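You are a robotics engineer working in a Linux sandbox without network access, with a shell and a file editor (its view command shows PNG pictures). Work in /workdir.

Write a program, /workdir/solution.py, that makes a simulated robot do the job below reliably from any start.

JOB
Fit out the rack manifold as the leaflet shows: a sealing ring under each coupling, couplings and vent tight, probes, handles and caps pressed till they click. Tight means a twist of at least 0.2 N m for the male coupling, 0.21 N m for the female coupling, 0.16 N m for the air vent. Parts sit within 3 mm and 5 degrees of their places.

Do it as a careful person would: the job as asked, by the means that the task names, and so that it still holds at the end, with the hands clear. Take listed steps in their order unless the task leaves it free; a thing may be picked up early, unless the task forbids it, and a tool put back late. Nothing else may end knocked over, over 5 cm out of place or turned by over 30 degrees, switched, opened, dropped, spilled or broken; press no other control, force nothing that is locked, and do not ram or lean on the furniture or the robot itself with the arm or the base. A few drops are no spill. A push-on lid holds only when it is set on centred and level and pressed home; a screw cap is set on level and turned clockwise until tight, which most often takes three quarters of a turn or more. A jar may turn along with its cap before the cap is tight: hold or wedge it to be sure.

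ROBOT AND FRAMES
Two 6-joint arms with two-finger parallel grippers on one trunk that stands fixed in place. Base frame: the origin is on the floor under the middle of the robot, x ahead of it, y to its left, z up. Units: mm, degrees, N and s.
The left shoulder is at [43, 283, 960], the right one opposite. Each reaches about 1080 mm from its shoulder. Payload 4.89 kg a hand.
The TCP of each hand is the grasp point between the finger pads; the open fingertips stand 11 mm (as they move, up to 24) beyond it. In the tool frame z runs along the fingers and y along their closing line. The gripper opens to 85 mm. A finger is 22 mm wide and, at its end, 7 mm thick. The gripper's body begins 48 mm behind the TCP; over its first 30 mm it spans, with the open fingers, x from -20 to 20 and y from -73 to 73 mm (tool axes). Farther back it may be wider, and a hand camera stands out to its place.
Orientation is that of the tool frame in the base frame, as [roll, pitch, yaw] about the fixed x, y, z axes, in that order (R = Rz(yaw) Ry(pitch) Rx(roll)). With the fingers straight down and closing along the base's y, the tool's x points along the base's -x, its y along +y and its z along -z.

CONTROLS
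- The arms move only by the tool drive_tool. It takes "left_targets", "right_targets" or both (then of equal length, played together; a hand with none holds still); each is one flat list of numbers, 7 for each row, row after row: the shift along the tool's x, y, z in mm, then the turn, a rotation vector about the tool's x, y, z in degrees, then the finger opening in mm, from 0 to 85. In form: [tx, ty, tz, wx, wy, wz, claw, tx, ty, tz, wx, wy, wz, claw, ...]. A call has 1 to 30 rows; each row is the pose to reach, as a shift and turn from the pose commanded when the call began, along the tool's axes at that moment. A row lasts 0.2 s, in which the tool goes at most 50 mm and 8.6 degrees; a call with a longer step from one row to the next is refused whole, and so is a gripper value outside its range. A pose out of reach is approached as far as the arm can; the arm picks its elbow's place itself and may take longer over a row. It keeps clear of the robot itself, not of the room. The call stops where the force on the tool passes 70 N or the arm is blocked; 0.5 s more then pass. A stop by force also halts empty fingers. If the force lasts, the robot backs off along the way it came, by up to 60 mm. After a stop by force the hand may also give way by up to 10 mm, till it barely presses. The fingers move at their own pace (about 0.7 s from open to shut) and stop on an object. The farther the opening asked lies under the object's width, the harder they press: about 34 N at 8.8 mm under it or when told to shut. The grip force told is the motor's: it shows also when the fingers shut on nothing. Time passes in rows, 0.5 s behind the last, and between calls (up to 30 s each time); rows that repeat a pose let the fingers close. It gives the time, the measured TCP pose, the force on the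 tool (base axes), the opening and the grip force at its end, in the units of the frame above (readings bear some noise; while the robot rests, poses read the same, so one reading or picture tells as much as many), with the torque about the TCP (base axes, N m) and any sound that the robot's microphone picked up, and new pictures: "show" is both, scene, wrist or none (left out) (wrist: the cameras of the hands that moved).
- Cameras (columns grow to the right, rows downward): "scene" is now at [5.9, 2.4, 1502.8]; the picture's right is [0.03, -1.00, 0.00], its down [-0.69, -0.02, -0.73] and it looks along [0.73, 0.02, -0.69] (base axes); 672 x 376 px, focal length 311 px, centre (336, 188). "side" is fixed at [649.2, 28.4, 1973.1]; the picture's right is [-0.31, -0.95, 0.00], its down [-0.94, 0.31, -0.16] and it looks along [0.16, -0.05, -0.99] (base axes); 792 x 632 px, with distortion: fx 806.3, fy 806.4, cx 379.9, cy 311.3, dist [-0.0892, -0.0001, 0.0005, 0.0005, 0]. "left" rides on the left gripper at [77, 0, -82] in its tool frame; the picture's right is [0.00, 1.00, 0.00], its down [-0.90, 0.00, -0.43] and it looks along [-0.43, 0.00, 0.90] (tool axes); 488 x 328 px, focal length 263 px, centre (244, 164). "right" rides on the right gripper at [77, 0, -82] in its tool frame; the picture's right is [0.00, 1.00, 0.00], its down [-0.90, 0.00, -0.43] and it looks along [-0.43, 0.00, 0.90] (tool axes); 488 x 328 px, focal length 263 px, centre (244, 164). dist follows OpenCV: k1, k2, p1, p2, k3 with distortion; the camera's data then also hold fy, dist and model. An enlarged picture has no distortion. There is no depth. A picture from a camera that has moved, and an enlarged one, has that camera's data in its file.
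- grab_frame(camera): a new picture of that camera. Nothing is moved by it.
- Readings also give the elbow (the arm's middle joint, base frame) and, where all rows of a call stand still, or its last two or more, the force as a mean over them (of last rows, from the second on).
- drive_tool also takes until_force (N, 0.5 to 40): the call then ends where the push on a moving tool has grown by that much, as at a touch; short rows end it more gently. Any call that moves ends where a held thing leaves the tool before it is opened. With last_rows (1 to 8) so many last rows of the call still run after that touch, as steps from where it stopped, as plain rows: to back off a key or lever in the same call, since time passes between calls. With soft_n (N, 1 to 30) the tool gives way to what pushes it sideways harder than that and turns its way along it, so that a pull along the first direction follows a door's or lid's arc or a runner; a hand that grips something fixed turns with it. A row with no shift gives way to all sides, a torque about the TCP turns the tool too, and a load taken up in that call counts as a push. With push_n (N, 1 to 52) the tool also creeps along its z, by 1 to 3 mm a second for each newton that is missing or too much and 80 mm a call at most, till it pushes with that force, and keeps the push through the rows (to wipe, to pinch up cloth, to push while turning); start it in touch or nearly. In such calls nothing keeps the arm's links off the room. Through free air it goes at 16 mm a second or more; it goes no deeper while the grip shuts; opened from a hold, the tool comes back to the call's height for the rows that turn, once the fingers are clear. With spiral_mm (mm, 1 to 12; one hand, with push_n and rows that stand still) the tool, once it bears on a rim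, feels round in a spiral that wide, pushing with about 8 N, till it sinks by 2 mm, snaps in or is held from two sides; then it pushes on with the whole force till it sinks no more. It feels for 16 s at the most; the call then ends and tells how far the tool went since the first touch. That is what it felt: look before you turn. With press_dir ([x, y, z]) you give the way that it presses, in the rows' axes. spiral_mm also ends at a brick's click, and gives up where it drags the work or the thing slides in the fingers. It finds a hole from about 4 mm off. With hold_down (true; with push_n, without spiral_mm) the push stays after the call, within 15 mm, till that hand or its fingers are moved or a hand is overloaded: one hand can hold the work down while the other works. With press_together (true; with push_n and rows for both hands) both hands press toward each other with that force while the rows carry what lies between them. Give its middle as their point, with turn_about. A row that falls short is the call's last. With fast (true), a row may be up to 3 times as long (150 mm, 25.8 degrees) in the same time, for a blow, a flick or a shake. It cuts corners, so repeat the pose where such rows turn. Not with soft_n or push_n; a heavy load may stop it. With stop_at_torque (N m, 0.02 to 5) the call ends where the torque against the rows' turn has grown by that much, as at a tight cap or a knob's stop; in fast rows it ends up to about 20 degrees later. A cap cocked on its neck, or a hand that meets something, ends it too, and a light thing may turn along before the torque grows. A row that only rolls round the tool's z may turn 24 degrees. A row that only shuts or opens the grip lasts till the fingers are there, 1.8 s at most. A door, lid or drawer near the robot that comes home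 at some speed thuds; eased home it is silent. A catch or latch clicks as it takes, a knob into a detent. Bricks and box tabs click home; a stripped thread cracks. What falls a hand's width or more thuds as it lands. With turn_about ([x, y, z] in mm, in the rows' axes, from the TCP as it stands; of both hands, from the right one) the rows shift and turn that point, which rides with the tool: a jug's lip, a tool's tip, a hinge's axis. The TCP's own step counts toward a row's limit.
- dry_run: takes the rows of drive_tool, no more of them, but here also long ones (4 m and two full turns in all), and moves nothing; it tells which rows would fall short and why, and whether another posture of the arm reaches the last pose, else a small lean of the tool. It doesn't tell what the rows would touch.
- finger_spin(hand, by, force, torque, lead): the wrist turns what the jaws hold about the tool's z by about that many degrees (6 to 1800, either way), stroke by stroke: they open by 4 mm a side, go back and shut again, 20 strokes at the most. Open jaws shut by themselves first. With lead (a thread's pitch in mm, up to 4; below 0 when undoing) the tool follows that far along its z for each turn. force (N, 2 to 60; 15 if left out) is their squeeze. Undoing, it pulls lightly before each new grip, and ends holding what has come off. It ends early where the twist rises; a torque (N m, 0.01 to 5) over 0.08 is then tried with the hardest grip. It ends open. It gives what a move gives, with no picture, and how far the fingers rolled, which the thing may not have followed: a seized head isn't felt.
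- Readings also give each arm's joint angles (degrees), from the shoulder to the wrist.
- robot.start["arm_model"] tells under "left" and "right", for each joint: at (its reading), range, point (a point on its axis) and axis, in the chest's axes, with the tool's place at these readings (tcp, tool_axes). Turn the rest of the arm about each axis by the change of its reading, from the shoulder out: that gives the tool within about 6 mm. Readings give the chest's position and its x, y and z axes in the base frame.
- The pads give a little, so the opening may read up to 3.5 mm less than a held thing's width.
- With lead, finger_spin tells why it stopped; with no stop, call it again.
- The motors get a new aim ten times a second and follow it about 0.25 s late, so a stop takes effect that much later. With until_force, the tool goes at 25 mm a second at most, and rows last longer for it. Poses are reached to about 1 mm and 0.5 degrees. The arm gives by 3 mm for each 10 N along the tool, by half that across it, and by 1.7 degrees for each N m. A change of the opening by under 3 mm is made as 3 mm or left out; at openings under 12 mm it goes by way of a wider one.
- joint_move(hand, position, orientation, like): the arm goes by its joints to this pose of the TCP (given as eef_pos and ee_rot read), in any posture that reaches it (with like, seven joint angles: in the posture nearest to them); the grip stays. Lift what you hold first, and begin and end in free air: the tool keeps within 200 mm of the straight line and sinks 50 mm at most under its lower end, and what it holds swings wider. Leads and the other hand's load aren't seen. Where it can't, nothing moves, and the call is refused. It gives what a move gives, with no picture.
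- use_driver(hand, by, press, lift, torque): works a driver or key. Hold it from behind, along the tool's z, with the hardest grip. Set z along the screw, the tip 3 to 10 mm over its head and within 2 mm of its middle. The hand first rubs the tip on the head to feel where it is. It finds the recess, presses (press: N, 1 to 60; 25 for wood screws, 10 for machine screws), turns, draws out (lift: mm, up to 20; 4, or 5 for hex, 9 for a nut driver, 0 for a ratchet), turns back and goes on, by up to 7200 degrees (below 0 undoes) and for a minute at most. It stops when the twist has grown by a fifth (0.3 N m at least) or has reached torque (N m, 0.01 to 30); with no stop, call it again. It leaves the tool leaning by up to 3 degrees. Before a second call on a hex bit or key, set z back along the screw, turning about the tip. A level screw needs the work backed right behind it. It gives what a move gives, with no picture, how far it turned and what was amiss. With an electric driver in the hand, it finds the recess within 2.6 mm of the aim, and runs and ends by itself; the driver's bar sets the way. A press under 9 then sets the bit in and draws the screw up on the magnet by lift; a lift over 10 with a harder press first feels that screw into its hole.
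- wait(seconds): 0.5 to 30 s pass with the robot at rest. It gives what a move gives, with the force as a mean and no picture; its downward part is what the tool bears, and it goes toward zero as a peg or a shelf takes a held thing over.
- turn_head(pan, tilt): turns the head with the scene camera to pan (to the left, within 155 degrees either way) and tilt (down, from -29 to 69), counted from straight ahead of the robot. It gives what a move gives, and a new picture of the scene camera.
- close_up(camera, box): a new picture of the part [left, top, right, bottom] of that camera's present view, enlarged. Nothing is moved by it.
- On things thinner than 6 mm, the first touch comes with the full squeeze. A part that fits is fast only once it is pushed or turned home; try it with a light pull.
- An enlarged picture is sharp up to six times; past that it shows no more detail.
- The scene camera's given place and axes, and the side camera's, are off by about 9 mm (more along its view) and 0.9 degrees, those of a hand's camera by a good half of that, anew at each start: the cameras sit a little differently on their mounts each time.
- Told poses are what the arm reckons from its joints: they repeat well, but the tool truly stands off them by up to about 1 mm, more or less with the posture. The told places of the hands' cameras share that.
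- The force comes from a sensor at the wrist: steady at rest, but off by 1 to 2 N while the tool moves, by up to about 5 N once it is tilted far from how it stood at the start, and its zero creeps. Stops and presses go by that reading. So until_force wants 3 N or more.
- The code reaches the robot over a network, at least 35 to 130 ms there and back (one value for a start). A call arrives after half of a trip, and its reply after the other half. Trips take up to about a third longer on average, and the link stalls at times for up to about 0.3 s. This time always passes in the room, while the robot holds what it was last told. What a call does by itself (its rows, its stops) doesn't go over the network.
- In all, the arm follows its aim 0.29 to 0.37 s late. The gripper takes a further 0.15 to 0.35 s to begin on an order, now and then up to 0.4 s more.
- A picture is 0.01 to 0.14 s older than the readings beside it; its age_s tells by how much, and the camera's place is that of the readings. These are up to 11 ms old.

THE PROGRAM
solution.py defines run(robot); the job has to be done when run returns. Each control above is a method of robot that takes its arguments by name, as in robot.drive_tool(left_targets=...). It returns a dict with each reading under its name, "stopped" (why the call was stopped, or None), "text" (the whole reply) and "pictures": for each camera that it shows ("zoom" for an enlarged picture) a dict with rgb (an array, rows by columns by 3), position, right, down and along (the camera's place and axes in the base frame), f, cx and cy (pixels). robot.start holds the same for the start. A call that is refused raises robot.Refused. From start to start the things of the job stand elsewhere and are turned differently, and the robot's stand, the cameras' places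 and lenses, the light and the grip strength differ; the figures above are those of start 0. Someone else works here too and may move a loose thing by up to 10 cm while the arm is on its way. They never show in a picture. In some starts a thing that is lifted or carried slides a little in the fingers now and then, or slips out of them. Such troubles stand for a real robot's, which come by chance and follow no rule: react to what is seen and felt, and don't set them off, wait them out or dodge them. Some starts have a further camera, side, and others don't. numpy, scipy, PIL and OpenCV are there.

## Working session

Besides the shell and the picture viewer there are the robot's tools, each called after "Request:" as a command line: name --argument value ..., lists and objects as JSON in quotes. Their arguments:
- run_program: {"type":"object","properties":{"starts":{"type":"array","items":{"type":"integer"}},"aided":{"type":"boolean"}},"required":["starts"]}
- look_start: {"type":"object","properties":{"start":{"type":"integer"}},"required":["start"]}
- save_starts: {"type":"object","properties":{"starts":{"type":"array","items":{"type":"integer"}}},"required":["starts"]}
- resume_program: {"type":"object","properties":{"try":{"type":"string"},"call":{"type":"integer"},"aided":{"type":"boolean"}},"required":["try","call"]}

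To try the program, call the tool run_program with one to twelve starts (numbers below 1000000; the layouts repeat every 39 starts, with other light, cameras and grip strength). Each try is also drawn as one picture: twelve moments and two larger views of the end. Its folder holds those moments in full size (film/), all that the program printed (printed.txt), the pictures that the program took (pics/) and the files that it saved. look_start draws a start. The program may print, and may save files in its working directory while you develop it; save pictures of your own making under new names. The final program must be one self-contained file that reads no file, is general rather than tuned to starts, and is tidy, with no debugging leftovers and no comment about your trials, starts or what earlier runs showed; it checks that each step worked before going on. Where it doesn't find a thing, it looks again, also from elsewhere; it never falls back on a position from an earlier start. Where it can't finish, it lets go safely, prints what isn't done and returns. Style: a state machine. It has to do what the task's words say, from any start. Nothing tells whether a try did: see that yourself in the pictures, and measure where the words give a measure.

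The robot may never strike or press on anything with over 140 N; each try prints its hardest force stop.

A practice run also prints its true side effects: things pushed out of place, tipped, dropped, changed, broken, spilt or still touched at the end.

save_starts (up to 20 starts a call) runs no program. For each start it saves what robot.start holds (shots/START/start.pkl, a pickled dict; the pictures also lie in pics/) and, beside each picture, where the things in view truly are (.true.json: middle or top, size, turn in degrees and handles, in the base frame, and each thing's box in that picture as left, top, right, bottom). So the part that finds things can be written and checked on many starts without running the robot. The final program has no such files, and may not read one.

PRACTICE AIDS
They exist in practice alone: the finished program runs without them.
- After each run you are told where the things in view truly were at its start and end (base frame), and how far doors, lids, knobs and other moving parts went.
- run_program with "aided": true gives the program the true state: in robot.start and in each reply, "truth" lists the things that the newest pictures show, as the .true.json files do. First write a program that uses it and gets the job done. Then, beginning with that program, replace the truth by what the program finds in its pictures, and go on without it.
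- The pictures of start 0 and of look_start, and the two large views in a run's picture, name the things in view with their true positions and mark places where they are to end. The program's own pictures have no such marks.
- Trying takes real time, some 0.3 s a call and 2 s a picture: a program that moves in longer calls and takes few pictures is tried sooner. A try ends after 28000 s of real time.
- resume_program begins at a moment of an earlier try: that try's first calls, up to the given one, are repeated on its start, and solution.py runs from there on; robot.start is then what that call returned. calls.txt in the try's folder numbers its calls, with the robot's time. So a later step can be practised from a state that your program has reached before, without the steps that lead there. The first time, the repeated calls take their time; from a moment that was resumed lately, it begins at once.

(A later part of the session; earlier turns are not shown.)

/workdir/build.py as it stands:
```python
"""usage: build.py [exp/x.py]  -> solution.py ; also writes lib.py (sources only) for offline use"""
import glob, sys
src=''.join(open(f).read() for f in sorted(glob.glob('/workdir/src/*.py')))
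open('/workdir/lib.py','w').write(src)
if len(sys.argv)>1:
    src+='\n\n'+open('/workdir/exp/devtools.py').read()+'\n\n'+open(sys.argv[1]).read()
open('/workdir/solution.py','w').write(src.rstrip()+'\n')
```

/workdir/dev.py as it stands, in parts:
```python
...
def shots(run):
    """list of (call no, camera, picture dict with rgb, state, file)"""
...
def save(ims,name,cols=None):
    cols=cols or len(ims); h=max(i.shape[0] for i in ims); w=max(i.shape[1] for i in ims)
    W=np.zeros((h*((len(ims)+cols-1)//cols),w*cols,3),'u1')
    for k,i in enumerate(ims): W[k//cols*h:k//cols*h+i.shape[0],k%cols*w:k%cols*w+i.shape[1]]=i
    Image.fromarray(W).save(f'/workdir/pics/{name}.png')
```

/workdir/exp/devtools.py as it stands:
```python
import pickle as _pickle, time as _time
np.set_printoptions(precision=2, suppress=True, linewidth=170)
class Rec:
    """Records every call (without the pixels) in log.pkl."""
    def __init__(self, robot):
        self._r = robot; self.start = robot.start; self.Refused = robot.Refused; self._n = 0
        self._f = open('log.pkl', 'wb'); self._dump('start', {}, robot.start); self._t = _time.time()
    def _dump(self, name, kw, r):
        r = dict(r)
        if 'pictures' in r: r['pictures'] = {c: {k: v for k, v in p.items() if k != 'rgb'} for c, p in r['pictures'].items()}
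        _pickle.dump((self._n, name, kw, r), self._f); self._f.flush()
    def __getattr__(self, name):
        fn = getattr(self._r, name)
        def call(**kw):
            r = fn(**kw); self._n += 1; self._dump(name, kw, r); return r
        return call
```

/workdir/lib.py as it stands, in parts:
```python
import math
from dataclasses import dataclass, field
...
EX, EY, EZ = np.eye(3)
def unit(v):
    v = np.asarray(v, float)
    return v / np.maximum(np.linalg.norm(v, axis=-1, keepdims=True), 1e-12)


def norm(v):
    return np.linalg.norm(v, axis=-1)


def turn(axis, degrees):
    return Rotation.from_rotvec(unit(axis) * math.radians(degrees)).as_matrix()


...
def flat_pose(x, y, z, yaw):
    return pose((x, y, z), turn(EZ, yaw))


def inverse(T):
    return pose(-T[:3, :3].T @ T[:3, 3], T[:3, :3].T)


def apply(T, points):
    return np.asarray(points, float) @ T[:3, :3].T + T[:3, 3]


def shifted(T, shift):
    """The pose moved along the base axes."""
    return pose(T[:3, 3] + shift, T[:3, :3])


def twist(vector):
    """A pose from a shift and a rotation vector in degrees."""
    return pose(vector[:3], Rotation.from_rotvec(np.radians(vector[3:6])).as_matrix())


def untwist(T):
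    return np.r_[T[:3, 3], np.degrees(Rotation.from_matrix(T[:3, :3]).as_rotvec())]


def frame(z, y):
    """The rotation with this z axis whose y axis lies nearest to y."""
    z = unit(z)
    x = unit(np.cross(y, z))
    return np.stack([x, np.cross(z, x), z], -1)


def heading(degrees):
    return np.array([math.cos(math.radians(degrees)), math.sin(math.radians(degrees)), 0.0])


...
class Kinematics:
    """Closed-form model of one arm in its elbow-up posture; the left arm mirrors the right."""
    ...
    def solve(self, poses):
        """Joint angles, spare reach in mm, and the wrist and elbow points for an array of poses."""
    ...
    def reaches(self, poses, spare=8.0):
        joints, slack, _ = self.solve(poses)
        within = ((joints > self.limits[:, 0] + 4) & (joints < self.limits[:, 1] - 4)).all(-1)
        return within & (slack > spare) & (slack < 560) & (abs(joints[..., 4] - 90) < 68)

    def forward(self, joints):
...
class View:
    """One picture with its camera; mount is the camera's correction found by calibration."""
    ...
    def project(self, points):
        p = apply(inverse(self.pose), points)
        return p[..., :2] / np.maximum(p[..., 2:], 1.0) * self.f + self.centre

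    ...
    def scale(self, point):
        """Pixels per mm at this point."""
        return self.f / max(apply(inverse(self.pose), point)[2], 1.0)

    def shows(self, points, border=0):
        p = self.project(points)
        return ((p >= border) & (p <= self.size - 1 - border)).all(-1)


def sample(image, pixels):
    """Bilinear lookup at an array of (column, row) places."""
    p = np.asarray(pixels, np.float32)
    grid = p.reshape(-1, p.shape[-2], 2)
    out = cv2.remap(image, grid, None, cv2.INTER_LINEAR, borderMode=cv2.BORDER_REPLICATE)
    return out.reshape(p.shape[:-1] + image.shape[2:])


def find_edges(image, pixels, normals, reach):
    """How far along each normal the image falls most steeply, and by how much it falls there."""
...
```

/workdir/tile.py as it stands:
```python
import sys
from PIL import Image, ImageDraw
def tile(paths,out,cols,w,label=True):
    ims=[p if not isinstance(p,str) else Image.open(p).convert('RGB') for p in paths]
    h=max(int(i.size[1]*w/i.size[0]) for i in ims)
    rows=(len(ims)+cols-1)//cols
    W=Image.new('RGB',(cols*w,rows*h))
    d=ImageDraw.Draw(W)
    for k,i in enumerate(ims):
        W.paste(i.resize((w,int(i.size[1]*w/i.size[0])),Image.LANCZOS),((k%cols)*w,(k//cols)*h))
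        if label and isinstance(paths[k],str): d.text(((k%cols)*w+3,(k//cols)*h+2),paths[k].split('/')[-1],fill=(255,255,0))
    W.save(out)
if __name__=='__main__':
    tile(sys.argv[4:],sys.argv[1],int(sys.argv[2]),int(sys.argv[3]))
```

View /workdir/pics/m1.png

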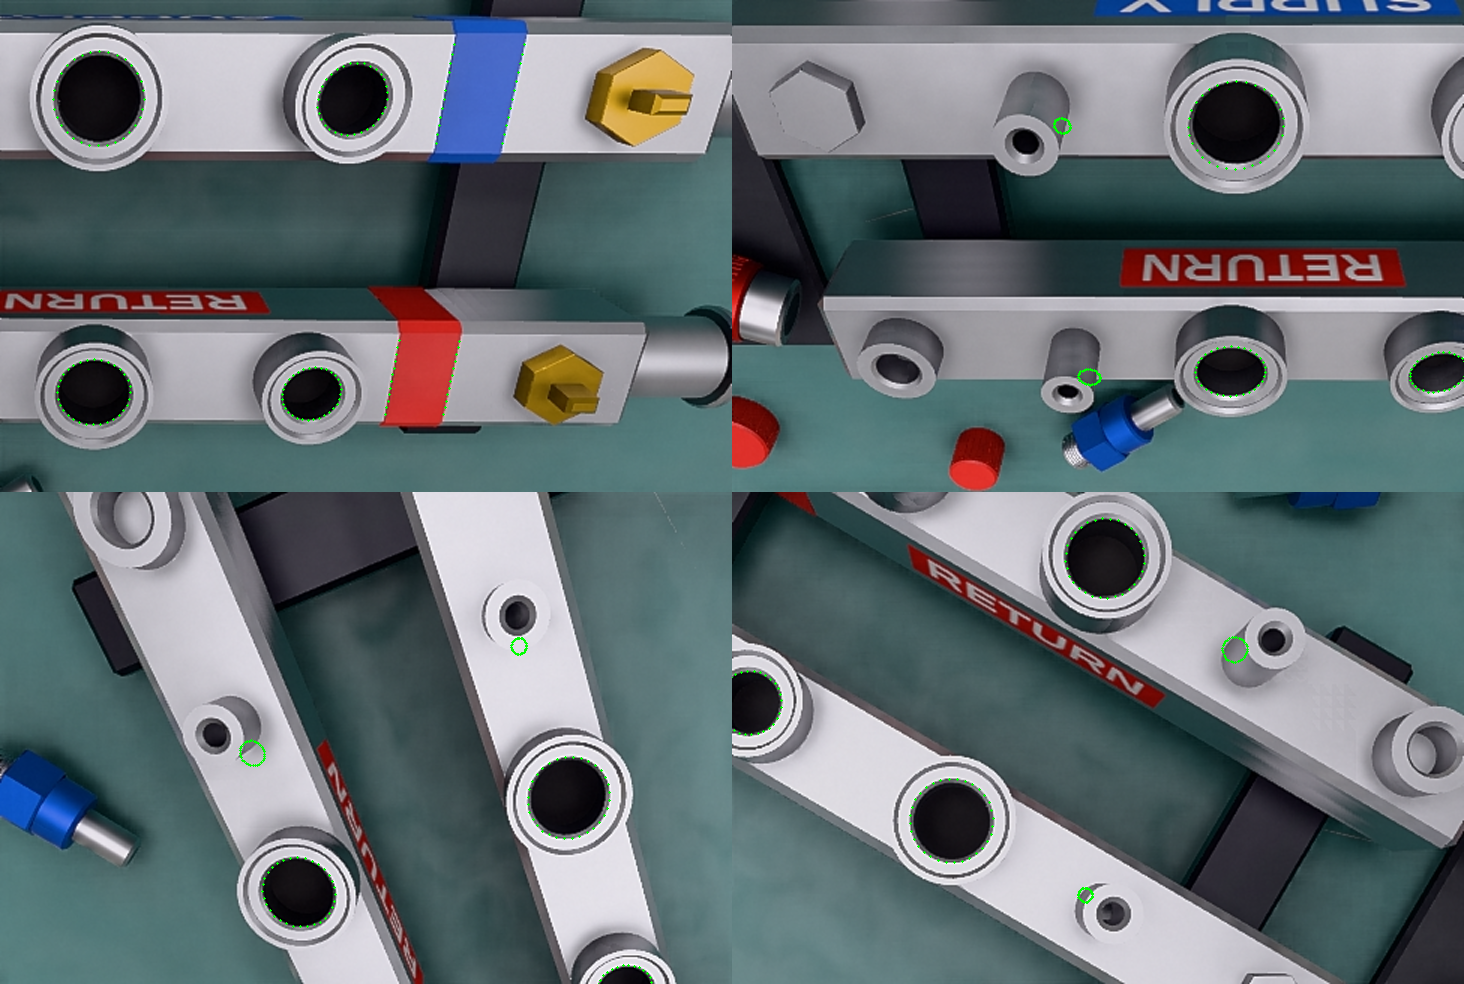

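```bash
cd /workdir; cat > src/h_arm.py <<'EOF'

# ---------------------------------------------------------------------------
# The robot's arms and cameras
# ---------------------------------------------------------------------------

class Setback(Exception):
    """A step did not work out; the state machine decides how to go on."""


class Link:
    """Passes calls to the robot and keeps its newest readings."""

    def __init__(self, robot):
        self.robot = robot
        self.readings = dict(robot.start)

    def call(self, control, **arguments):
        try:
            reply = getattr(self.robot, control)(**arguments)
        except self.robot.Refused as refusal:
            raise Setback(f"{control} was refused: {refusal}") from None
        self.readings.update(reply)
        return reply


class Camera:
    def __init__(self, link, name):
        self.link, self.name = link, name
        self.mount = np.eye(4)
        self.whole = View(link.robot.start["pictures"][name])

    def told(self):
        return self.whole.told

    def outlook(self, told=None):
        """The camera's whole field as it stands now, without taking a picture."""
        view = copy.copy(self.whole)
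        view.told, view.mount = self.told() if told is None else told, self.mount
        return view

    def picture(self):
        return View(self.link.call("grab_frame", camera=self.name)["pictures"][self.name], self.mount)

    def close_up(self, point, height):
        """An enlarged picture that covers this many mm round the point."""
        view = self.outlook()
        share = np.clip(height * view.scale(point) / view.size[1], 1 / 6, 1.0)
        if share > 0.9:
            return self.picture()
        half = view.size * share / 2
        centre = np.clip(view.project(point) + 0.5, half, view.size - half)
        box = np.clip(np.r_[centre - half, centre + half], 0, np.r_[view.size, view.size])
        reply = self.link.call("close_up", camera=self.name, box=box.tolist())
        return View(reply["pictures"]["zoom"], self.mount)


class HandCamera(Camera):
    def __init__(self, link, arm):
        super().__init__(link, arm.name)
        self.arm = arm
        self.in_tool = inverse(arm.pose) @ self.whole.told

    def told(self):
        return self.arm.pose @ self.in_tool


class Arm:
    ROW_MM, ROW_DEGREES, ROWS = 46.0, 8.2, 30

    def __init__(self, link, name):
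        self.link, self.name = link, name
        self.sign = 1.0 if name == "left" else -1.0
        self.model = Kinematics(link.readings["arm_model"][name], np.array(link.readings["chest position"]))
        self.aim, self.claw = self.pose, min(self.opening, 85.0)
        self.camera = HandCamera(link, self)

    def reading(self, what):
        return np.array(self.link.readings[f"{self.name}_{what}"], float)

    @property
    def pose(self):
        return pose(self.reading("eef_pos"), Rotation.from_euler("xyz", self.reading("ee_rot"), degrees=True).as_matrix())

    @property
    def opening(self):
        return float(self.reading("opening"))

    @property
    def force(self):
        return self.reading("ft_force")

    def act(self, control, **arguments):
        """A control that moves the hand by itself."""
        reply = self.link.call(control, hand=self.name, **arguments)
        self.aim, self.claw = self.pose, min(self.opening, 85.0)
        return reply

    def drive(self, poses, claw=None, **options):
        """Plays these poses as rows and returns the last reply; the first stop ends the move."""
        self.claw = self.claw if claw is None else float(np.clip(claw, 0, 85))
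        poses = list(poses)
        while True:
            rows = [untwist(inverse(self.aim) @ p) for p in poses[:self.ROWS]]
            count = next((k for k, row in enumerate(rows) if k and norm(row[3:]) > 150), len(rows))
            targets = np.c_[rows[:count], np.full(count, self.claw)].ravel().tolist()
            reply = self.link.call("drive_tool", **{f"{self.name}_targets": targets}, **options)
            self.aim, poses = poses[count - 1], poses[count:]
            miss = untwist(inverse(self.aim) @ self.pose)
            free = norm(self.force) < 4
            if reply["stopped"] or "push_n" in options or (free and (norm(miss[:3]) > 1.5 or norm(miss[3:]) > 1)):
                self.aim = self.pose
            if reply["stopped"] or not poses:
                return reply

    def rows_to(self, start, goal, step=ROW_MM):
        change = untwist(inverse(start) @ goal)
        count = math.ceil(max(norm(change[:3]) / step, norm(change[3:]) / self.ROW_DEGREES, 1))
        return [start @ twist(change * k / count) for k in range(1, count + 1)]

    def rows_through(self, goals, step=ROW_MM):
        rows = [self.aim]
        for goal in goals:
            rows += self.rows_to(rows[-1], goal, step)
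        return rows[1:]

    def glide(self, *goals, claw=None, step=ROW_MM):
        """Straight lines through free air."""
        stop = self.drive(self.rows_through(goals, step), claw)["stopped"]
        if stop:
            raise Setback(f"the {self.name} arm was stopped: {stop}")

    def swing(self, start, goal):
        """Poses from start to goal with the joints moving evenly."""
        first, last = self.model.solve(start)[0], self.model.solve(goal)[0]
        change = untwist(inverse(start) @ goal)
        count = math.ceil(max(norm(change[:3]) / self.ROW_MM, norm(change[3:]) / self.ROW_DEGREES, 1))
        while True:
            rows = [self.model.forward(first + (last - first) * k / count) for k in range(count + 1)]
            steps = np.array([untwist(inverse(a) @ b) for a, b in zip(rows, rows[1:])])
            excess = max(norm(steps[:, :3]).max() / self.ROW_MM, norm(steps[:, 3:]).max() / self.ROW_DEGREES)
            if excess <= 1:
                return rows[1:]
            count = max(count + 1, int(count * excess))

    def settle(self, goal, within=0.25):
        """Works the arm's slack out until the reading is at the goal."""
        self.glide(goal)
        for _ in range(5):
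            miss = goal[:3, 3] - self.pose[:3, 3]
            if norm(miss) <= within:
                break
            self.drive([shifted(self.aim, 0.8 * miss)])
        self.aim = shifted(goal, self.pose[:3, 3] - goal[:3, 3]) if norm(self.aim[:3, 3] - goal[:3, 3]) > 1.5 else self.aim

    def feel(self, goal, force, step=4.0):
        """Goes toward the goal until it touches something; tells whether it did."""
        return bool(self.drive(self.rows_to(self.aim, goal, step), until_force=force)["stopped"])

    def set_claw(self, opening):
        self.drive([self.aim] * 2, opening)
        return self.opening

    def rest(self, seconds=0.5):
        return self.link.call("wait", seconds=seconds)

EOF
sed -i 's/^import math$/import copy\nimport math/' src/a_geometry.py
cat >> exp/devtools.py <<'EOF'
def setup(robot):
    robot=Rec(robot); link=Link(robot)
    return robot, link, Arm(link,'left'), Arm(link,'right')
def look_pose(arm,target,dist,yaw,tilt=0,row=0.0):
    R=frame(-EZ,heading(yaw+90))@turn(EY,tilt); C=arm.camera.in_tool
    eye=np.array(target)-R@C[:3,:3]@unit([0,row,1])*dist
    return pose(eye-R@C[:3,3],R)
def hop(arm,T,claw=None):
    assert arm.model.reaches(T),arm.model.solve(T)[:2]
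    return arm.drive(arm.swing(arm.aim,T),claw)
EOF
cat > exp/e2.py <<'EOF'
def run(robot):
    robot,link,L,R=setup(robot)
    hop(L,pose((400,600,1000),frame(-EZ,EY)))
    M=flat_pose(790,17,740,-90)
    # calibration views with translation and height changes
    for tgt,dist,yaw,row in (((790,0,800),300,0,-0.3),((790,0,800),170,90,-0.1),((790,0,800),220,-70,-0.3),((760,40,800),170,160,0),((780,-60,800),170,0,0.0)):
        hop(R,look_pose(R,tgt,dist,yaw,0,row)); R.camera.picture(); R.camera.close_up(np.array([790,10,804.]),125)
    # ports from above and aslant
    for x,y,z in ((-27,-40,64),(35,-40,64),(83,-40,72),(133,40,62),(-101,-40,66)):
        p=apply(M,[x,y,z])
        hop(R,look_pose(R,p,150,0,0,-0.45)); R.camera.close_up(p,42)
        hop(R,look_pose(R,p,170,0,-28,0.1)); R.camera.close_up(p,42)
    hop(R,pose((640,-200,950),frame(-EZ,EY)))
    for p in ((727,-285,762),(831,-204,764),(655,-82,755),(615,-246,750),(925,-236,747)):
        p=np.array(p,float)
        hop(R,look_pose(R,p,200,0,0,-0.45)); R.camera.close_up(p,80)
        hop(R,look_pose(R,p,200,90,-10,0)); R.camera.close_up(p,80)
    p=np.array([770,-255,750.])
    for yaw in (0,90): hop(R,look_pose(R,p,260,yaw,0,-0.3)); R.camera.close_up(p,210)
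    hop(R,pose((400,-600,1000),frame(-EZ,EY)))
    for tgt,dist,yaw,row in (((790,20,800),300,0,-0.3),((790,20,800),170,-90,-0.1),((790,20,800),220,70,-0.3),((760,0,800),170,-160,0),((780,60,800),170,0,0.0)):
        hop(L,look_pose(L,tgt,dist,yaw,0,row)); L.camera.picture(); L.camera.close_up(np.array([790,10,804.]),125)
    for p in ((937,214,749),(940,299,747),(680,440,750),(701,271,761),(695,326,761)):
        p=np.array(p,float)
        hop(L,look_pose(L,p,200,0,0,-0.3 if p[0]>900 else -0.45)); L.camera.close_up(p,80)
        hop(L,look_pose(L,p,200,-60 if p[0]>900 else 0,-10 if p[0]>900 else -25,0)); L.camera.close_up(p,80)
    p=np.array([750,330,750.])
    for yaw in (0,-90): hop(L,look_pose(L,p,260,yaw,0,-0.3)); L.camera.close_up(p,210)
    for p,yaw in (((800,520,800),0),((800,520,800),70),((1080,30,830),-20)):
        hop(L,look_pose(L,p,380,yaw,-10 if p[0]>1000 else 0,0)); L.camera.picture()
    hop(L,pose((400,600,1000),frame(-EZ,EY)))
    Camera(link,'scene').picture()
    print('done',robot._n)
EOF
python3 build.py exp/e2.py
cat > fake.py <<'EOF'
"""kinematic dry check of an experiment: fake.py START"""
import sys, pickle, runpy, os, numpy as np
from lib import *
class Fake:
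    class Refused(Exception): pass
    def __init__(s,n):
        s.start=pickle.load(open(f'/workdir/shots/{n}/start.pkl','rb')); s.st={k:v for k,v in s.start.items() if k!='pictures'}
    def drive_tool(s,**kw):
        for h in ('left','right'):
            if h+'_targets' in kw:
                r=np.array(kw[h+'_targets']).reshape(-1,7); T=pose(s.st[h+'_eef_pos'],Rotation.from_euler('xyz',s.st[h+'_ee_rot'],degrees=True).as_matrix())@twist(r[-1])
                s.st[h+'_eef_pos']=list(T[:3,3]); s.st[h+'_ee_rot']=list(Rotation.from_matrix(T[:3,:3]).as_euler('xyz',degrees=True)); s.st[h+'_opening']=r[-1,6]
                if '-v' in sys.argv: print(h,T[:3,3].round())
        return dict(s.st)
    def grab_frame(s,camera): return {'pictures':{camera:s.start['pictures'][camera]}}
    def close_up(s,camera,box): return {'pictures':{'zoom':s.start['pictures'][camera]}}
    def __getattr__(s,n): return lambda **kw: dict(s.st)
os.chdir('/tmp'); runpy.run_path('/workdir/solution.py')['run'](Fake(int(sys.argv[1])))
EOF
python3 fake.py 0 2>&1 | tail -4
```

```text
  File "/workdir/solution.py", line 418, in hop
    assert arm.model.reaches(T),arm.model.solve(T)[:2]
           ~~~~~~~~~~~~~~~~~^^^
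AssertionError: (array([19.92, 64.27,  8.95, 73.21, 90.  , 19.92]), np.float64(2.4841004981132073))
```

```bash
cd /workdir; python3 - <<'EOF'
s=open('exp/devtools.py').read()
s=s.replace("""    R=frame(-EZ,heading(yaw+90))@turn(EY,tilt); C=arm.camera.in_tool
    eye=np.array(target)-R@C[:3,:3]@unit([0,row,1])*dist
    return pose(eye-R@C[:3,3],R)
""","""    C=arm.camera.in_tool; R0=frame(-EZ,heading(yaw+90))@turn(EY,tilt)
    out=unit((np.array(target)-arm.model.base*arm.model.mirror)*[1,1,0]); eye=np.array(target)-R0@C[:3,:3]@unit([0,row,1])*dist
    for lean in range(0,41,4):
        R=turn(np.cross(out,EZ),lean)@R0
        T=pose(eye-R@C[:3,3],R)
        if arm.model.reaches(T): break
    return T
""")
open('exp/devtools.py','w').write(s)
EOF
python3 build.py exp/e2.py; python3 fake.py 0 -v 2>&1 | tr '\n' ';' | sed 's/  */ /g; s/\.//g; s/right //g; s/left //g' | tail -c 1500
```

```text
[ 400 600 1000];[ 826 1 1021];[792 20 879];[802 -35 931];[803 -41 937];[776 12 897];[757 43 873];[782 -51 873];[784 -62 873];[824 42 873];[710 42 856];[824 -20 873];[710 -20 856];[824 -68 881];[710 -68 864];[ 904 -118 871];[ 790 -118 854];[836 126 889];[710 116 858];[ 640 -200 950];[ 800 -287 881];[ 729 -311 859];[ 904 -206 883];[ 833 -230 861];[728 -84 874];[ 657 -108 852];[ 688 -248 869];[ 617 -272 847];[1020 -233 897];[ 927 -262 844];[ 807 -257 926];[ 772 -218 926];[ 400 -600 1000];[ 820 20 1015];[790 1 879];[804 54 931];[805 60 936];[777 21 896];[757 -1 872];[781 54 872];[783 60 872];[1002 210 889];[924 237 845];[1001 297 881];[927 322 843];[752 440 869];[629 440 836];[773 271 880];[650 271 847];[767 326 880];[644 326 847];[787 330 926];[750 293 926];[ 713 520 1062];[ 770 438 1062];[ 975 68 1115];[ 400 600 1000];done 115;
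```

Request:
run_program --starts '[0]'

```text
start 0: the program ran to its end; ended at 175 s after 115 calls; force stops 0; side effects: none; picture: runs/008_start0/film.png
truly, at the start (base frame, mm): rack manifold middle [790.0, 17.0, 777.0], turned -90.0 degrees; small sealing ring middle [701.0, 271.0, 761.0], turned -84.0 degrees; large sealing ring middle [695.0, 326.0, 761.0], turned -84.0 degrees; small sealing ring middle [763.0, 278.0, 761.0], turned -84.0 degrees; large sealing ring middle [756.0, 333.0, 761.0], turned -84.0 degrees; male coupling middle [915.0, -64.0, 752.0], turned 124.0 degrees; small dust cap middle [615.0, -246.0, 750.0], turned 22.0 degrees; female coupling middle [842.0, -290.0, 764.0], turned -27.0 degrees; large dust cap middle [976.0, -380.0, 747.0], turned 54.0 degrees; temperature probe middle [937.0, 214.0, 749.0], turned -119.0 degrees; valve handle middle [940.0, 299.0, 747.0], turned -136.0 degrees; male coupling middle [727.0, -285.0, 762.0], turned 163.0 degrees; small dust cap middle [940.0, -131.0, 750.0], turned 136.0 degrees; female coupling middle [831.0, -204.0, 764.0], turned -111.0 degrees; large dust cap middle [925.0, -236.0, 747.0], turned -154.0 degrees; temperature probe middle [821.0, 268.0, 759.0], turned 171.0 degrees
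truly, at the end (base frame, mm): rack manifold middle [790.0, 17.0, 777.0], turned -90.0 degrees; small sealing ring middle [701.0, 271.0, 761.0], turned -84.0 degrees; large sealing ring middle [695.0, 326.0, 761.0], turned -84.0 degrees; small sealing ring middle [763.0, 278.0, 761.0], turned -84.0 degrees; large sealing ring middle [756.0, 333.0, 761.0], turned -84.0 degrees; male coupling middle [915.0, -64.0, 752.0], turned 124.0 degrees; small dust cap middle [615.0, -246.0, 750.0], turned 22.0 degrees; female coupling middle [842.0, -290.0, 764.0], turned -27.0 degrees; large dust cap middle [976.0, -380.0, 747.0], turned 54.0 degrees; temperature probe middle [937.0, 214.0, 749.0], turned -119.0 degrees; valve handle middle [940.0, 299.0, 747.0], turned -136.0 degrees; male coupling middle [727.0, -285.0, 762.0], turned 163.0 degrees; small dust cap middle [940.0, -131.0, 750.0], turned 136.0 degrees; female coupling middle [831.0, -204.0, 764.0], turned -111.0 degrees; large dust cap middle [925.0, -236.0, 747.0], turned -154.0 degrees; temperature probe middle [821.0, 268.0, 759.0], turned 171.0 degrees
done 115
```

```bash
cd /workdir
python3 - <<'EOF'
from dev import *
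S=shots('runs/008_start0'); print([(i,s[1][0]) for i,s in enumerate(S)][::6],len(S))
tile([S[i][4] for i in (10,12,14,16,18,11,13,15,17,19)],'pics/m1.png',5,390,False)
EOF
```

```text
[(0, 'r'), (6, 'r'), (12, 'r'), (18, 'r'), (24, 'r'), (30, 'r'), (36, 'l'), (42, 'l'), (48, 'l'), (54, 'l')] 58
```

View /workdir/pics/m1.png

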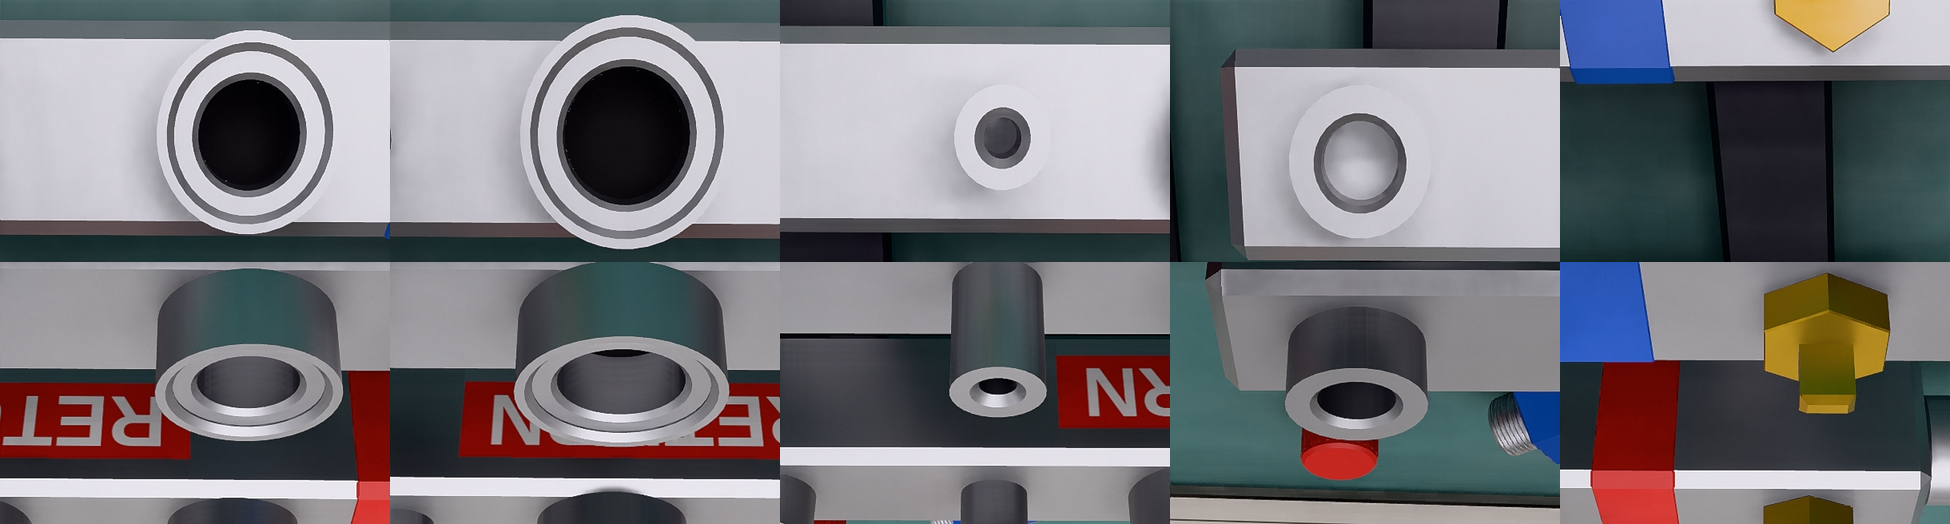

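```bash
cd /workdir; cat > t2.py <<'EOF'
from dev import *
S=shots('runs/008_start0')
idx=list(range(0,20))+list(range(32,42)); V=[View(S[i][2]) for i in idx]
hand=[0 if S[i][1]=='right' else 1 for i in idx]
keys=[tuple(S[i][2]['position']) for i in idx]; uk=sorted(set(keys),key=keys.index); pid=[uk.index(k) for k in keys]
def chan(v,name):
    c=v.rgb.astype('f4'); r,g,b=c[...,0],c[...,1],c[...,2]
    return {'dark':-c.mean(2),'light':c.mean(2),'red':r-g,'blue':b-r,'any':c/1.7}[name]/255
CH=[{n:chan(v,n) for n in ('dark','light','red','blue','any')} for v in V]
# params: port x (4), bar y, then (r,z) for circles, band x0,x1,z
par=dict(xm=-26.5,xf=35.5,xw=83.5,xv=133.5,y=40,b0=-70.7,b1=-53.3,bz=53,
 m0r=8.3,m0z=63.5,m1r=9.4,m1z=64.5,m2r=13.6,m2z=66.5,m3r=14.7,m3z=66.5,
 f0r=10.5,f0z=63.5,f1r=11.5,f1z=64.5,f2r=16,f2z=66.5,f3r=17.2,f3z=66.5,w1r=4.6,w1z=74,w3r=7.8,w3z=74,v1r=7.5,v1z=64,v3r=11.3,v3z=64)
K=list(par); n0=len(K)
x0=np.r_[list(par.values()),[-5,-2.2,2.5,0,-.36,-.3],np.zeros(6),[790,17,740,-90],np.zeros(6*len(uk))]
a=np.linspace(0,2*np.pi,32,endpoint=False); U=np.stack([np.cos(a),np.sin(a),0*a],1)
def geo(x):
    p=dict(zip(K,x)); G=[]
    for s in (1,-1):
        for c in ('m0','f0','m1','m2','m3','f1','f2','f3','w1','w3','v1','v3'):
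            if c[0]=='v' and s<0: continue
            G.append((np.array([p['x'+c[0]],s*p['y'],p[c+'z']])+U*p[c+'r'],U,'dark' if c[1]=='0' else 'any',c))
        for b,d in (('b0',-1),('b1',1)):
            G.append((np.stack([np.full(12,p[b]),s*p['y']+np.linspace(-12,12,12),np.full(12,p['bz'])],1),np.tile([d,0,0.],(12,1)),'red' if s>0 else 'blue',b))
    return G
def setm(x):
    for i,v in enumerate(V): v.mount=twist(x[n0+16+6*pid[i]:][:6])@twist(x[n0+6*hand[i]:][:6])
    return flat_pose(*x[n0+12:n0+16])
x=x0.copy()
sched=[(8,0),(6,0),(5,0),(3,0),(2,0),(1.5,0),(1,0),(1.2,1),(1,1),(.6,1),(.5,1),(.4,1),(.3,1)]
for it,(reach,fine) in enumerate(sched):
    M=setm(x); obs=[]
    for i,v in enumerate(V):
        for g,(P,N,ch,c) in enumerate(geo(x)):
            W=apply(M,P); sc=v.scale(W[0]); steep=unit(v.eye-W[0])[2]
            if not fine and (ch=='any' or steep<0.8): continue
            if fine and ((ch=='any' and sc<(5 if it<10 else 3.5)) or (ch=='dark' and (steep<0.93 or sc<2))): continue
            p=v.project(W); t=unit(v.project(W+np.cross(EZ,N)@M[:3,:3].T*0.1)-p); n=np.stack([t[:,1],-t[:,0]],1)
            n*=np.sign(((v.project(W+N@M[:3,:3].T*0.1)-p)*n).sum(1))[:,None]
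            off,st=find_edges(CH[i][ch],p,n,max(reach*sc,1.5))
            ok=v.shows(W,4)&(st>0.06)
            if ok.any(): obs.append((i,g,ok,p+n*off[:,None],n,c,sc))
    def res(x,sep=False):
        M=setm(x); G=geo(x); PP=[inverse(v.pose)@M for v in V]
        r=[]
        for i,g,ok,e,n,c,sc in obs:
            q=apply(PP[i],G[g][0]); r.append((((q[:,:2]/q[:,2:]*V[i].f+V[i].centre-e)*n).sum(1))[ok]/max(1,sc/4))
        if sep: return r
        return np.concatenate(r+[(x[n0+16:].reshape(-1,6)/[.3,.3,.3,.05,.05,.05]).ravel()*(10 if it<3 else 1),(x[:n0]-x0[:n0])*(30 if it<3 else 0.05),[(x[K.index('w1z')]-74)*100]])
    for _ in range(3):
        r=res(x); w=1/np.sqrt(1+(r/(0.3*max(1,reach*2)))**2); w[len(np.concatenate(res(x,True))):]=1
        J=np.stack([(res(x+1e-3*e)-r)/1e-3 for e in np.eye(len(x))],1) if _==0 else J
        x=x-np.linalg.lstsq(J*w[:,None],r*w,rcond=None)[0]
    r=np.concatenate(res(x,True)); print(it,len(r),np.median(abs(r)).round(3),x[n0:n0+16])
print({k:round(float(v),2) for k,v in zip(K,x)}); print(x[n0+16:].reshape(-1,6).std(0))
pickle.dump(x[n0:n0+16],open('pics/cal8.pkl','wb'))
M=setm(x); ims=[]
for i in (10,11,14,15,16,17):
    v=V[i]; im=v.rgb.copy()
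    for P,N,ch,c in geo(x):
        for p in v.project(apply(M,P)): cv2.circle(im,tuple(int(round(t)) for t in p),1,(0,255,0),-1)
    ims.append(im)
save(ims,'m1',3)
EOF
time python3 t2.py
```

```text
0 2824 0.656 [ -2.23   4.81 -12.83   0.13  -1.01  -0.52  -2.63   8.06 -16.79  -0.09   0.27   0.   790.08  17.76 753.56 -90.11]
1 2889 0.65 [ -1.91   4.79 -12.29   0.22  -1.05  -0.62  -2.89   7.88 -15.7   -0.01   0.35  -0.11 789.96  17.75 752.56 -89.95]
2 2888 0.634 [ -1.37   3.15  -8.16   0.31  -1.21  -0.6   -2.72   6.22 -11.69   0.04   0.29  -0.05 789.94  17.69 748.29 -90.02]
3 2884 0.299 [ -5.26   5.18 -20.19  -0.32  -0.35  -0.34  -0.57   7.86 -24.26  -0.62  -0.16  -0.09 790.3   18.85 754.8  -90.08]
4 2889 0.363 [ -5.31   5.04 -20.26  -0.37  -0.32  -0.36  -0.84   7.99 -24.4   -0.6   -0.09  -0.08 790.21  18.85 754.92 -90.06]
5 2889 0.348 [ -5.26   5.13 -20.17  -0.34  -0.32  -0.4   -1.03   7.97 -24.32  -0.59  -0.04  -0.1  790.16  18.84 754.86 -90.03]
6 2889 0.313 [ -5.21   5.22 -19.97  -0.28  -0.32  -0.44  -1.27   7.96 -24.19  -0.57   0.03  -0.12 790.11  18.83 754.72 -89.99]
7 1967 0.282 [ -5.6    0.5   -8.36  -0.02  -0.21  -0.63  -1.48   1.7  -13.48  -0.77   0.17  -0.32 790.05  18.88 746.74 -89.75]
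8 1953 0.232 [ -5.75  -0.72  -5.87   0.02  -0.19  -0.68  -1.62   0.3  -11.23  -0.81   0.23  -0.37 790.1   18.87 745.   -89.69]
9 1921 0.222 [ -5.6   -1.88  -3.47   0.02  -0.23  -0.66  -1.56  -0.66  -9.02  -0.8    0.21  -0.35 790.11  18.8  743.21 -89.73]
10 1912 0.215 [ -5.39  -4.6    2.46   0.04  -0.28  -0.66  -1.39  -3.13  -3.37  -0.75   0.17  -0.35 790.12  18.8  739.19 -89.74]
11 1902 0.212 [ -5.45  -4.57   2.37   0.03  -0.27  -0.65  -1.29  -3.03  -3.73  -0.75   0.15  -0.36 790.15  19.08 739.29 -89.74]
12 1888 0.207 [ -5.48  -4.53   2.27   0.03  -0.27  -0.63  -1.17  -2.92  -4.05  -0.75   0.13  -0.36 790.17  19.1  739.42 -89.75]
{'xm': -26.31, 'xf': 38.47, 'xw': 85.1, 'xv': 131.89, 'y': 42.17, 'b0': -72.66, 'b1': -54.51, 'bz': 42.85, 'm0r': 8.95, 'm0z': 54.24, 'm1r': 8.99, 'm1z': 64.08, 'm2r': 12.88, 'm2z': 66.25, 'm3r': 14.42, 'm3z': 66.65, 'f0r': 11.08, 'f0z': 54.38, 'f1r': 10.93, 'f1z': 64.22, 'f2r': 14.9, 'f2z': 66.39, 'f3r': 16.51, 'f3z': 65.78, 'w1r': 3.58, 'w1z': 74.0, 'w3r': 7.09, 'w3z': 74.18, 'v1r': 8.84, 'v1z': 62.23, 'v3r': 11.65, 'v3z': 61.75}
[0.26 0.18 0.09 0.02 0.02 0.01]
real	0m21.255s
user	0m16.048s
sys	0m0.398s
```

View /workdir/pics/m1.png

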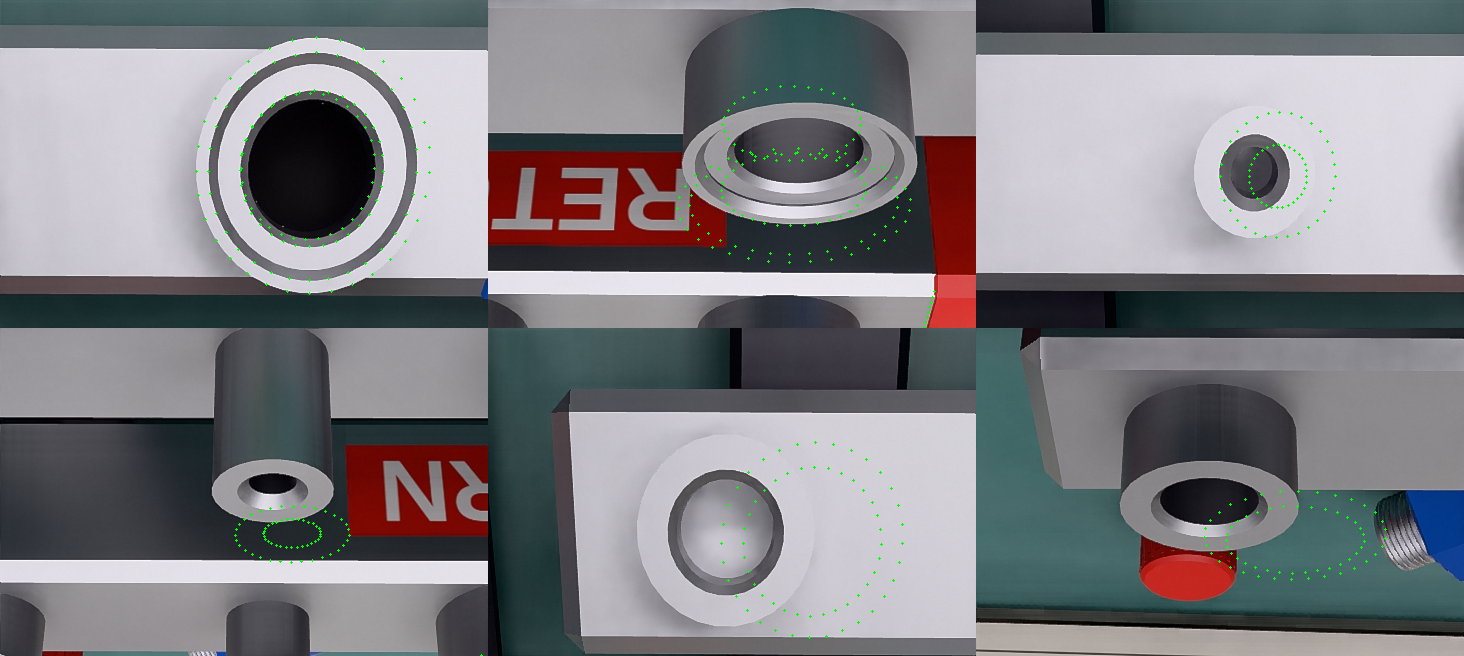

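```bash
cd /workdir; python3 - <<'EOF'
s=open('t2.py').read()
s=s.replace("""xm=-26.5,xf=35.5,xw=83.5,xv=133.5,y=40,b0=-70.7,b1=-53.3,bz=53,
 m0r=8.3,m0z=63.5,m1r=9.4,m1z=64.5,m2r=13.6,m2z=66.5,m3r=14.7,m3z=66.5,
 f0r=10.5,f0z=63.5,f1r=11.5,f1z=64.5,f2r=16,f2z=66.5,f3r=17.2,f3z=66.5,w1r=4.6,w1z=74,w3r=7.8,w3z=74,v1r=7.5,v1z=64,v3r=11.3,v3z=64)""",
"""xm=-27,xf=38,xw=88,xv=143,y=42.3,b0=-73,b1=-55,bz=52,
 m0r=8.7,m0z=63,m1r=9.7,m1z=64,m2r=14,m2z=66,m3r=15,m3z=66,
 f0r=10.9,f0z=63,f1r=11.9,f1z=64,f2r=16.5,f2z=66,f3r=17.6,f3z=66,w1r=4.7,w1z=74,w3r=8,w3z=74,v1r=7.8,v1z=64,v3r=12,v3z=64)""")
s=s.replace("[-5,-2.2,2.5,0,-.36,-.3],np.zeros(6),[790,17,740,-90]","[-5,0,-3,0,-.3,-.4],[-1,1,-6,-.6,0,-.2],[790,18.5,740,-90]")
s=s.replace("[(x[K.index('w1z')]-74)*100]","[(x[K.index('w1z')]-74)*100*(it>7),(x[K.index('m0z')]-63)*100*(it<=7)]")
s=s.replace("(30 if it<3 else 0.05)","(30 if it<2 else 0.05)").replace("sched=[(8,0),(6,0),(5,0),(3,0),(2,0),(1.5,0),(1,0),(1.2,1),(1,1)","sched=[(5,0),(4,0),(3,0),(3,0),(2,0),(1.5,0),(1,0),(1.2,1),(1.,1),(1,1),(.8,1)")
s=s.replace("if not fine and (ch=='any' or steep<0.8): continue","if not fine and (ch=='any' or steep<(0.9 if ch=='dark' else 0.3)): continue")
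s=s.replace("it<10 else 3.5","it<12 else 3.5")
open('t2.py','w').write(s)
EOF
python3 t2.py | tail -8
```

```text
9 2131 0.223 [ -5.57  -3.77   0.59   0.06  -0.32  -0.42  -1.06  -2.43  -4.88  -0.76   0.04  -0.12 790.12  18.75 737.   -90.  ]
10 2107 0.219 [ -5.43  -5.29   3.91   0.06  -0.35  -0.42  -1.04  -3.8   -1.68  -0.73   0.03  -0.11 790.13  18.74 734.75 -90.02]
11 2086 0.215 [ -5.38  -5.54   4.46   0.07  -0.37  -0.4   -0.97  -3.97  -1.37  -0.72   0.01  -0.11 790.15  18.77 734.37 -90.03]
12 2078 0.216 [ -5.37  -5.28   3.91   0.06  -0.37  -0.38  -0.84  -3.67  -2.26  -0.73  -0.01  -0.11 790.17  18.8  734.73 -90.05]
13 2063 0.208 [ -5.37  -5.21   3.73   0.06  -0.38  -0.36  -0.72  -3.55  -2.67  -0.74  -0.04  -0.1  790.19  18.82 734.87 -90.06]
14 2042 0.199 [ -5.36  -5.13   3.57   0.06  -0.38  -0.35  -0.63  -3.47  -3.    -0.75  -0.06  -0.1  790.21  18.83 735.01 -90.07]
{'xm': -26.63, 'xf': 38.28, 'xw': 87.83, 'xv': 142.33, 'y': 42.16, 'b0': -73.0, 'b1': -54.82, 'bz': 45.64, 'm0r': 8.92, 'm0z': 57.01, 'm1r': 9.14, 'm1z': 64.66, 'm2r': 13.24, 'm2z': 65.17, 'm3r': 14.74, 'm3z': 66.33, 'f0r': 11.08, 'f0z': 57.42, 'f1r': 11.09, 'f1z': 65.04, 'f2r': 15.3, 'f2z': 65.52, 'f3r': 16.78, 'f3z': 66.55, 'w1r': 4.43, 'w1z': 74.0, 'w3r': 7.62, 'w3z': 73.77, 'v1r': 7.49, 'v1z': 63.7, 'v3r': 11.44, 'v3z': 63.8}
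[0.28 0.18 0.1  0.02 0.03 0.01]
```

View /workdir/pics/m1.png

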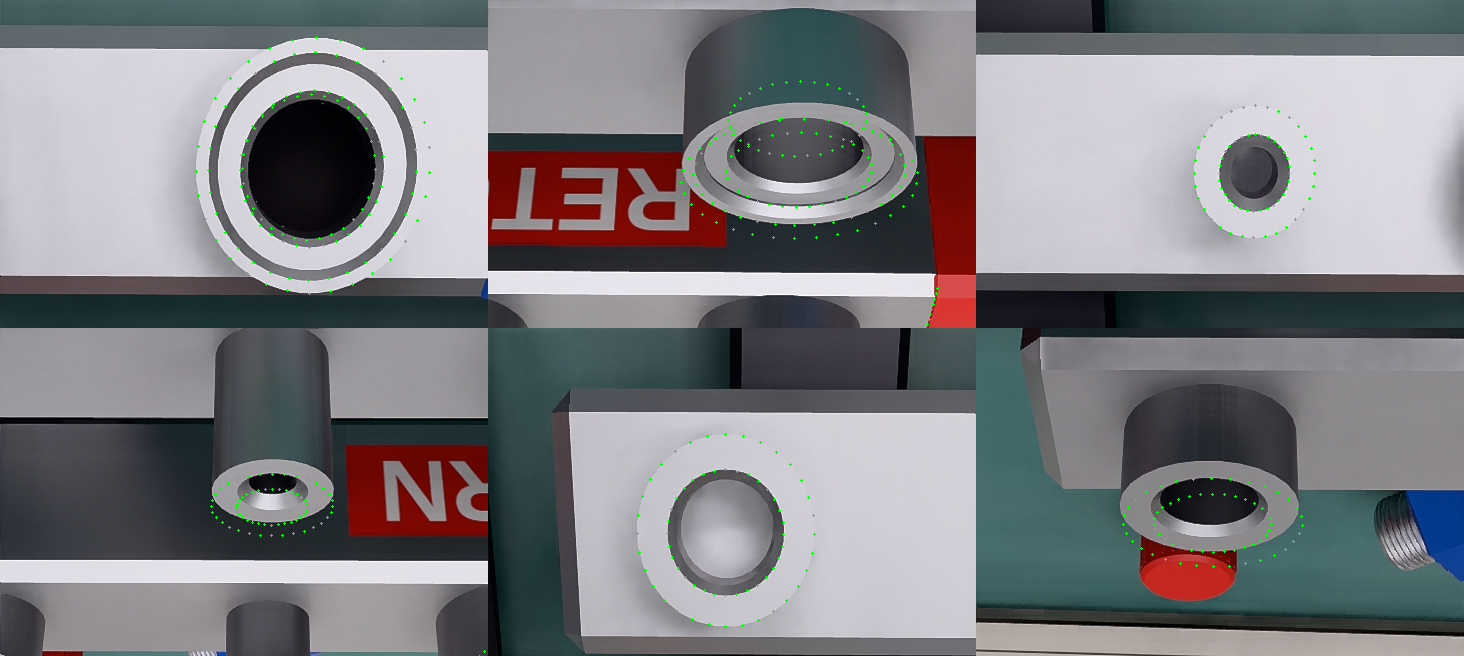

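```bash
cd /workdir; python3 - <<'EOF'
s=open('t2.py').read()
s=s.replace("            off,st=find_edges(","""            if fine and ch=='any' and 10<=i<18 and it<12:
                if c[0]!='mfwv'[(i-10)//2] or not v.shows(W).mean()>0.6: continue
                p=p+SH[i]
            if fine and ch=='any' and not 10<=i<18 and it<12: continue
            if it<13 and c in('m1','f1') and i%2: continue
            off,st=find_edges(""")
s=s.replace("    M=setm(x); obs=[]\n","""    M=setm(x); obs=[]; SH={}
    if fine:
      for i in range(10,18):
        v=V[i]; P=np.vstack([v.project(apply(M,g[0])) for g in geo(x) if g[3][0]=='mfwv'[(i-10)//2] and g[3][1] in ('23' if i<14 else '13') and v.shows(apply(M,g[0])).mean()>0.6])
        L=cv2.GaussianBlur(CH[i]['light'],(0,0),1.2); G=np.minimum(np.hypot(cv2.Sobel(L,5,1,0),cv2.Sobel(L,5,0,1)),0.3); G=cv2.GaussianBlur(G,(0,0),1.5)
        d=np.mgrid[-8:9,-40:20].reshape(2,-1).T; SH[i]=d[sample(G,P[None]+d[:,None]).sum(1).argmax()]
      print({i:tuple(s.tolist()) for i,s in SH.items()})
""")
s=s.replace("m2r=14,m2z=66,m3r=15,","m2r=13.3,m2z=66,m3r=14.8,").replace("f2r=16.5,f2z=66,f3r=17.6","f2r=15.7,f2z=66,f3r=17.2").replace("m1r=9.7","m1r=9.3").replace("f1r=11.9","f1r=11.4").replace("m0r=8.7","m0r=8.3").replace("f0r=10.9","f0r=10.4").replace("w1r=4.7,w1z=74,w3r=8,","w1r=4.4,w1z=74,w3r=7.6,").replace("v1r=7.8,v1z=64,v3r=12","v1r=7.5,v1z=64,v3r=11.4").replace("xm=-27,xf=38,xw=88,xv=143","xm=-26.6,xf=38.3,xw=87.8,xv=142.5")
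s=s.replace("[-5,0,-3,0,-.3,-.4],[-1,1,-6,-.6,0,-.2]","[-5.3,-3,0,0,-.3,-.4],[-1,-2,-5,-.7,0,-.1]").replace("(1.2,1),(1.,1),(1,1),(.8,1)","(.7,1),(.7,1),(.7,1),(.6,1),(.6,1),(.5,1)")
open('t2.py','w').write(s)
EOF
python3 t2.py | tail -12
```

```text
{10: (2, 5), 11: (5, 0), 12: (0, 0), 13: (0, 0), 14: (0, 0), 15: (0, 0), 16: (0, 0), 17: (0, 0)}
12 2134 0.201 [ -5.51  -2.48  -2.82  -0.01  -0.35  -0.29  -0.55  -0.49  -9.28  -0.75  -0.09  -0.06 790.23  18.79 736.84 -90.12]
{10: (2, 5), 11: (6, 0), 12: (0, 0), 13: (0, 0), 14: (0, 0), 15: (0, 0), 16: (0, 0), 17: (0, 0)}
13 2187 0.197 [ -5.41  -3.52  -0.5    0.    -0.37  -0.3   -0.5   -1.46  -6.9   -0.72  -0.11  -0.06 790.23  18.78 735.32 -90.12]
{10: (2, 5), 11: (7, 0), 12: (0, 0), 13: (0, 0), 14: (0, 0), 15: (0, 0), 16: (0, 0), 17: (0, 0)}
14 2181 0.199 [ -5.37  -3.35  -0.7    0.01  -0.37  -0.32  -0.53  -1.37  -7.27  -0.74  -0.09  -0.08 790.24  18.79 735.47 -90.1 ]
{10: (2, 5), 11: (8, 0), 12: (0, 0), 13: (0, 0), 14: (0, 0), 15: (0, 0), 16: (0, 0), 17: (0, 0)}
15 2164 0.193 [ -5.36  -3.27  -0.76   0.02  -0.37  -0.33  -0.53  -1.28  -7.43  -0.73  -0.09  -0.09 790.25  18.8  735.52 -90.09]
{10: (2, 5), 11: (8, 0), 12: (0, 0), 13: (0, 0), 14: (0, 0), 15: (0, 0), 16: (0, 0), 17: (0, 0)}
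16 2141 0.186 [ -5.35  -3.25  -0.78   0.02  -0.37  -0.34  -0.54  -1.25  -7.51  -0.73  -0.09  -0.09 790.26  18.8  735.53 -90.08]
{'xm': -26.58, 'xf': 38.25, 'xw': 87.67, 'xv': 142.53, 'y': 42.15, 'b0': -73.04, 'b1': -54.84, 'bz': 49.91, 'm0r': 8.91, 'm0z': 61.54, 'm1r': 8.71, 'm1z': 67.22, 'm2r': 12.94, 'm2z': 64.8, 'm3r': 14.41, 'm3z': 65.84, 'f0r': 11.07, 'f0z': 61.68, 'f1r': 11.42, 'f1z': 65.0, 'f2r': 15.74, 'f2z': 65.44, 'f3r': 17.27, 'f3z': 66.55, 'w1r': 4.56, 'w1z': 74.0, 'w3r': 7.84, 'w3z': 73.97, 'v1r': 7.7, 'v1z': 63.76, 'v3r': 11.76, 'v3z': 63.74}
[0.27 0.16 0.09 0.02 0.02 0.01]
```

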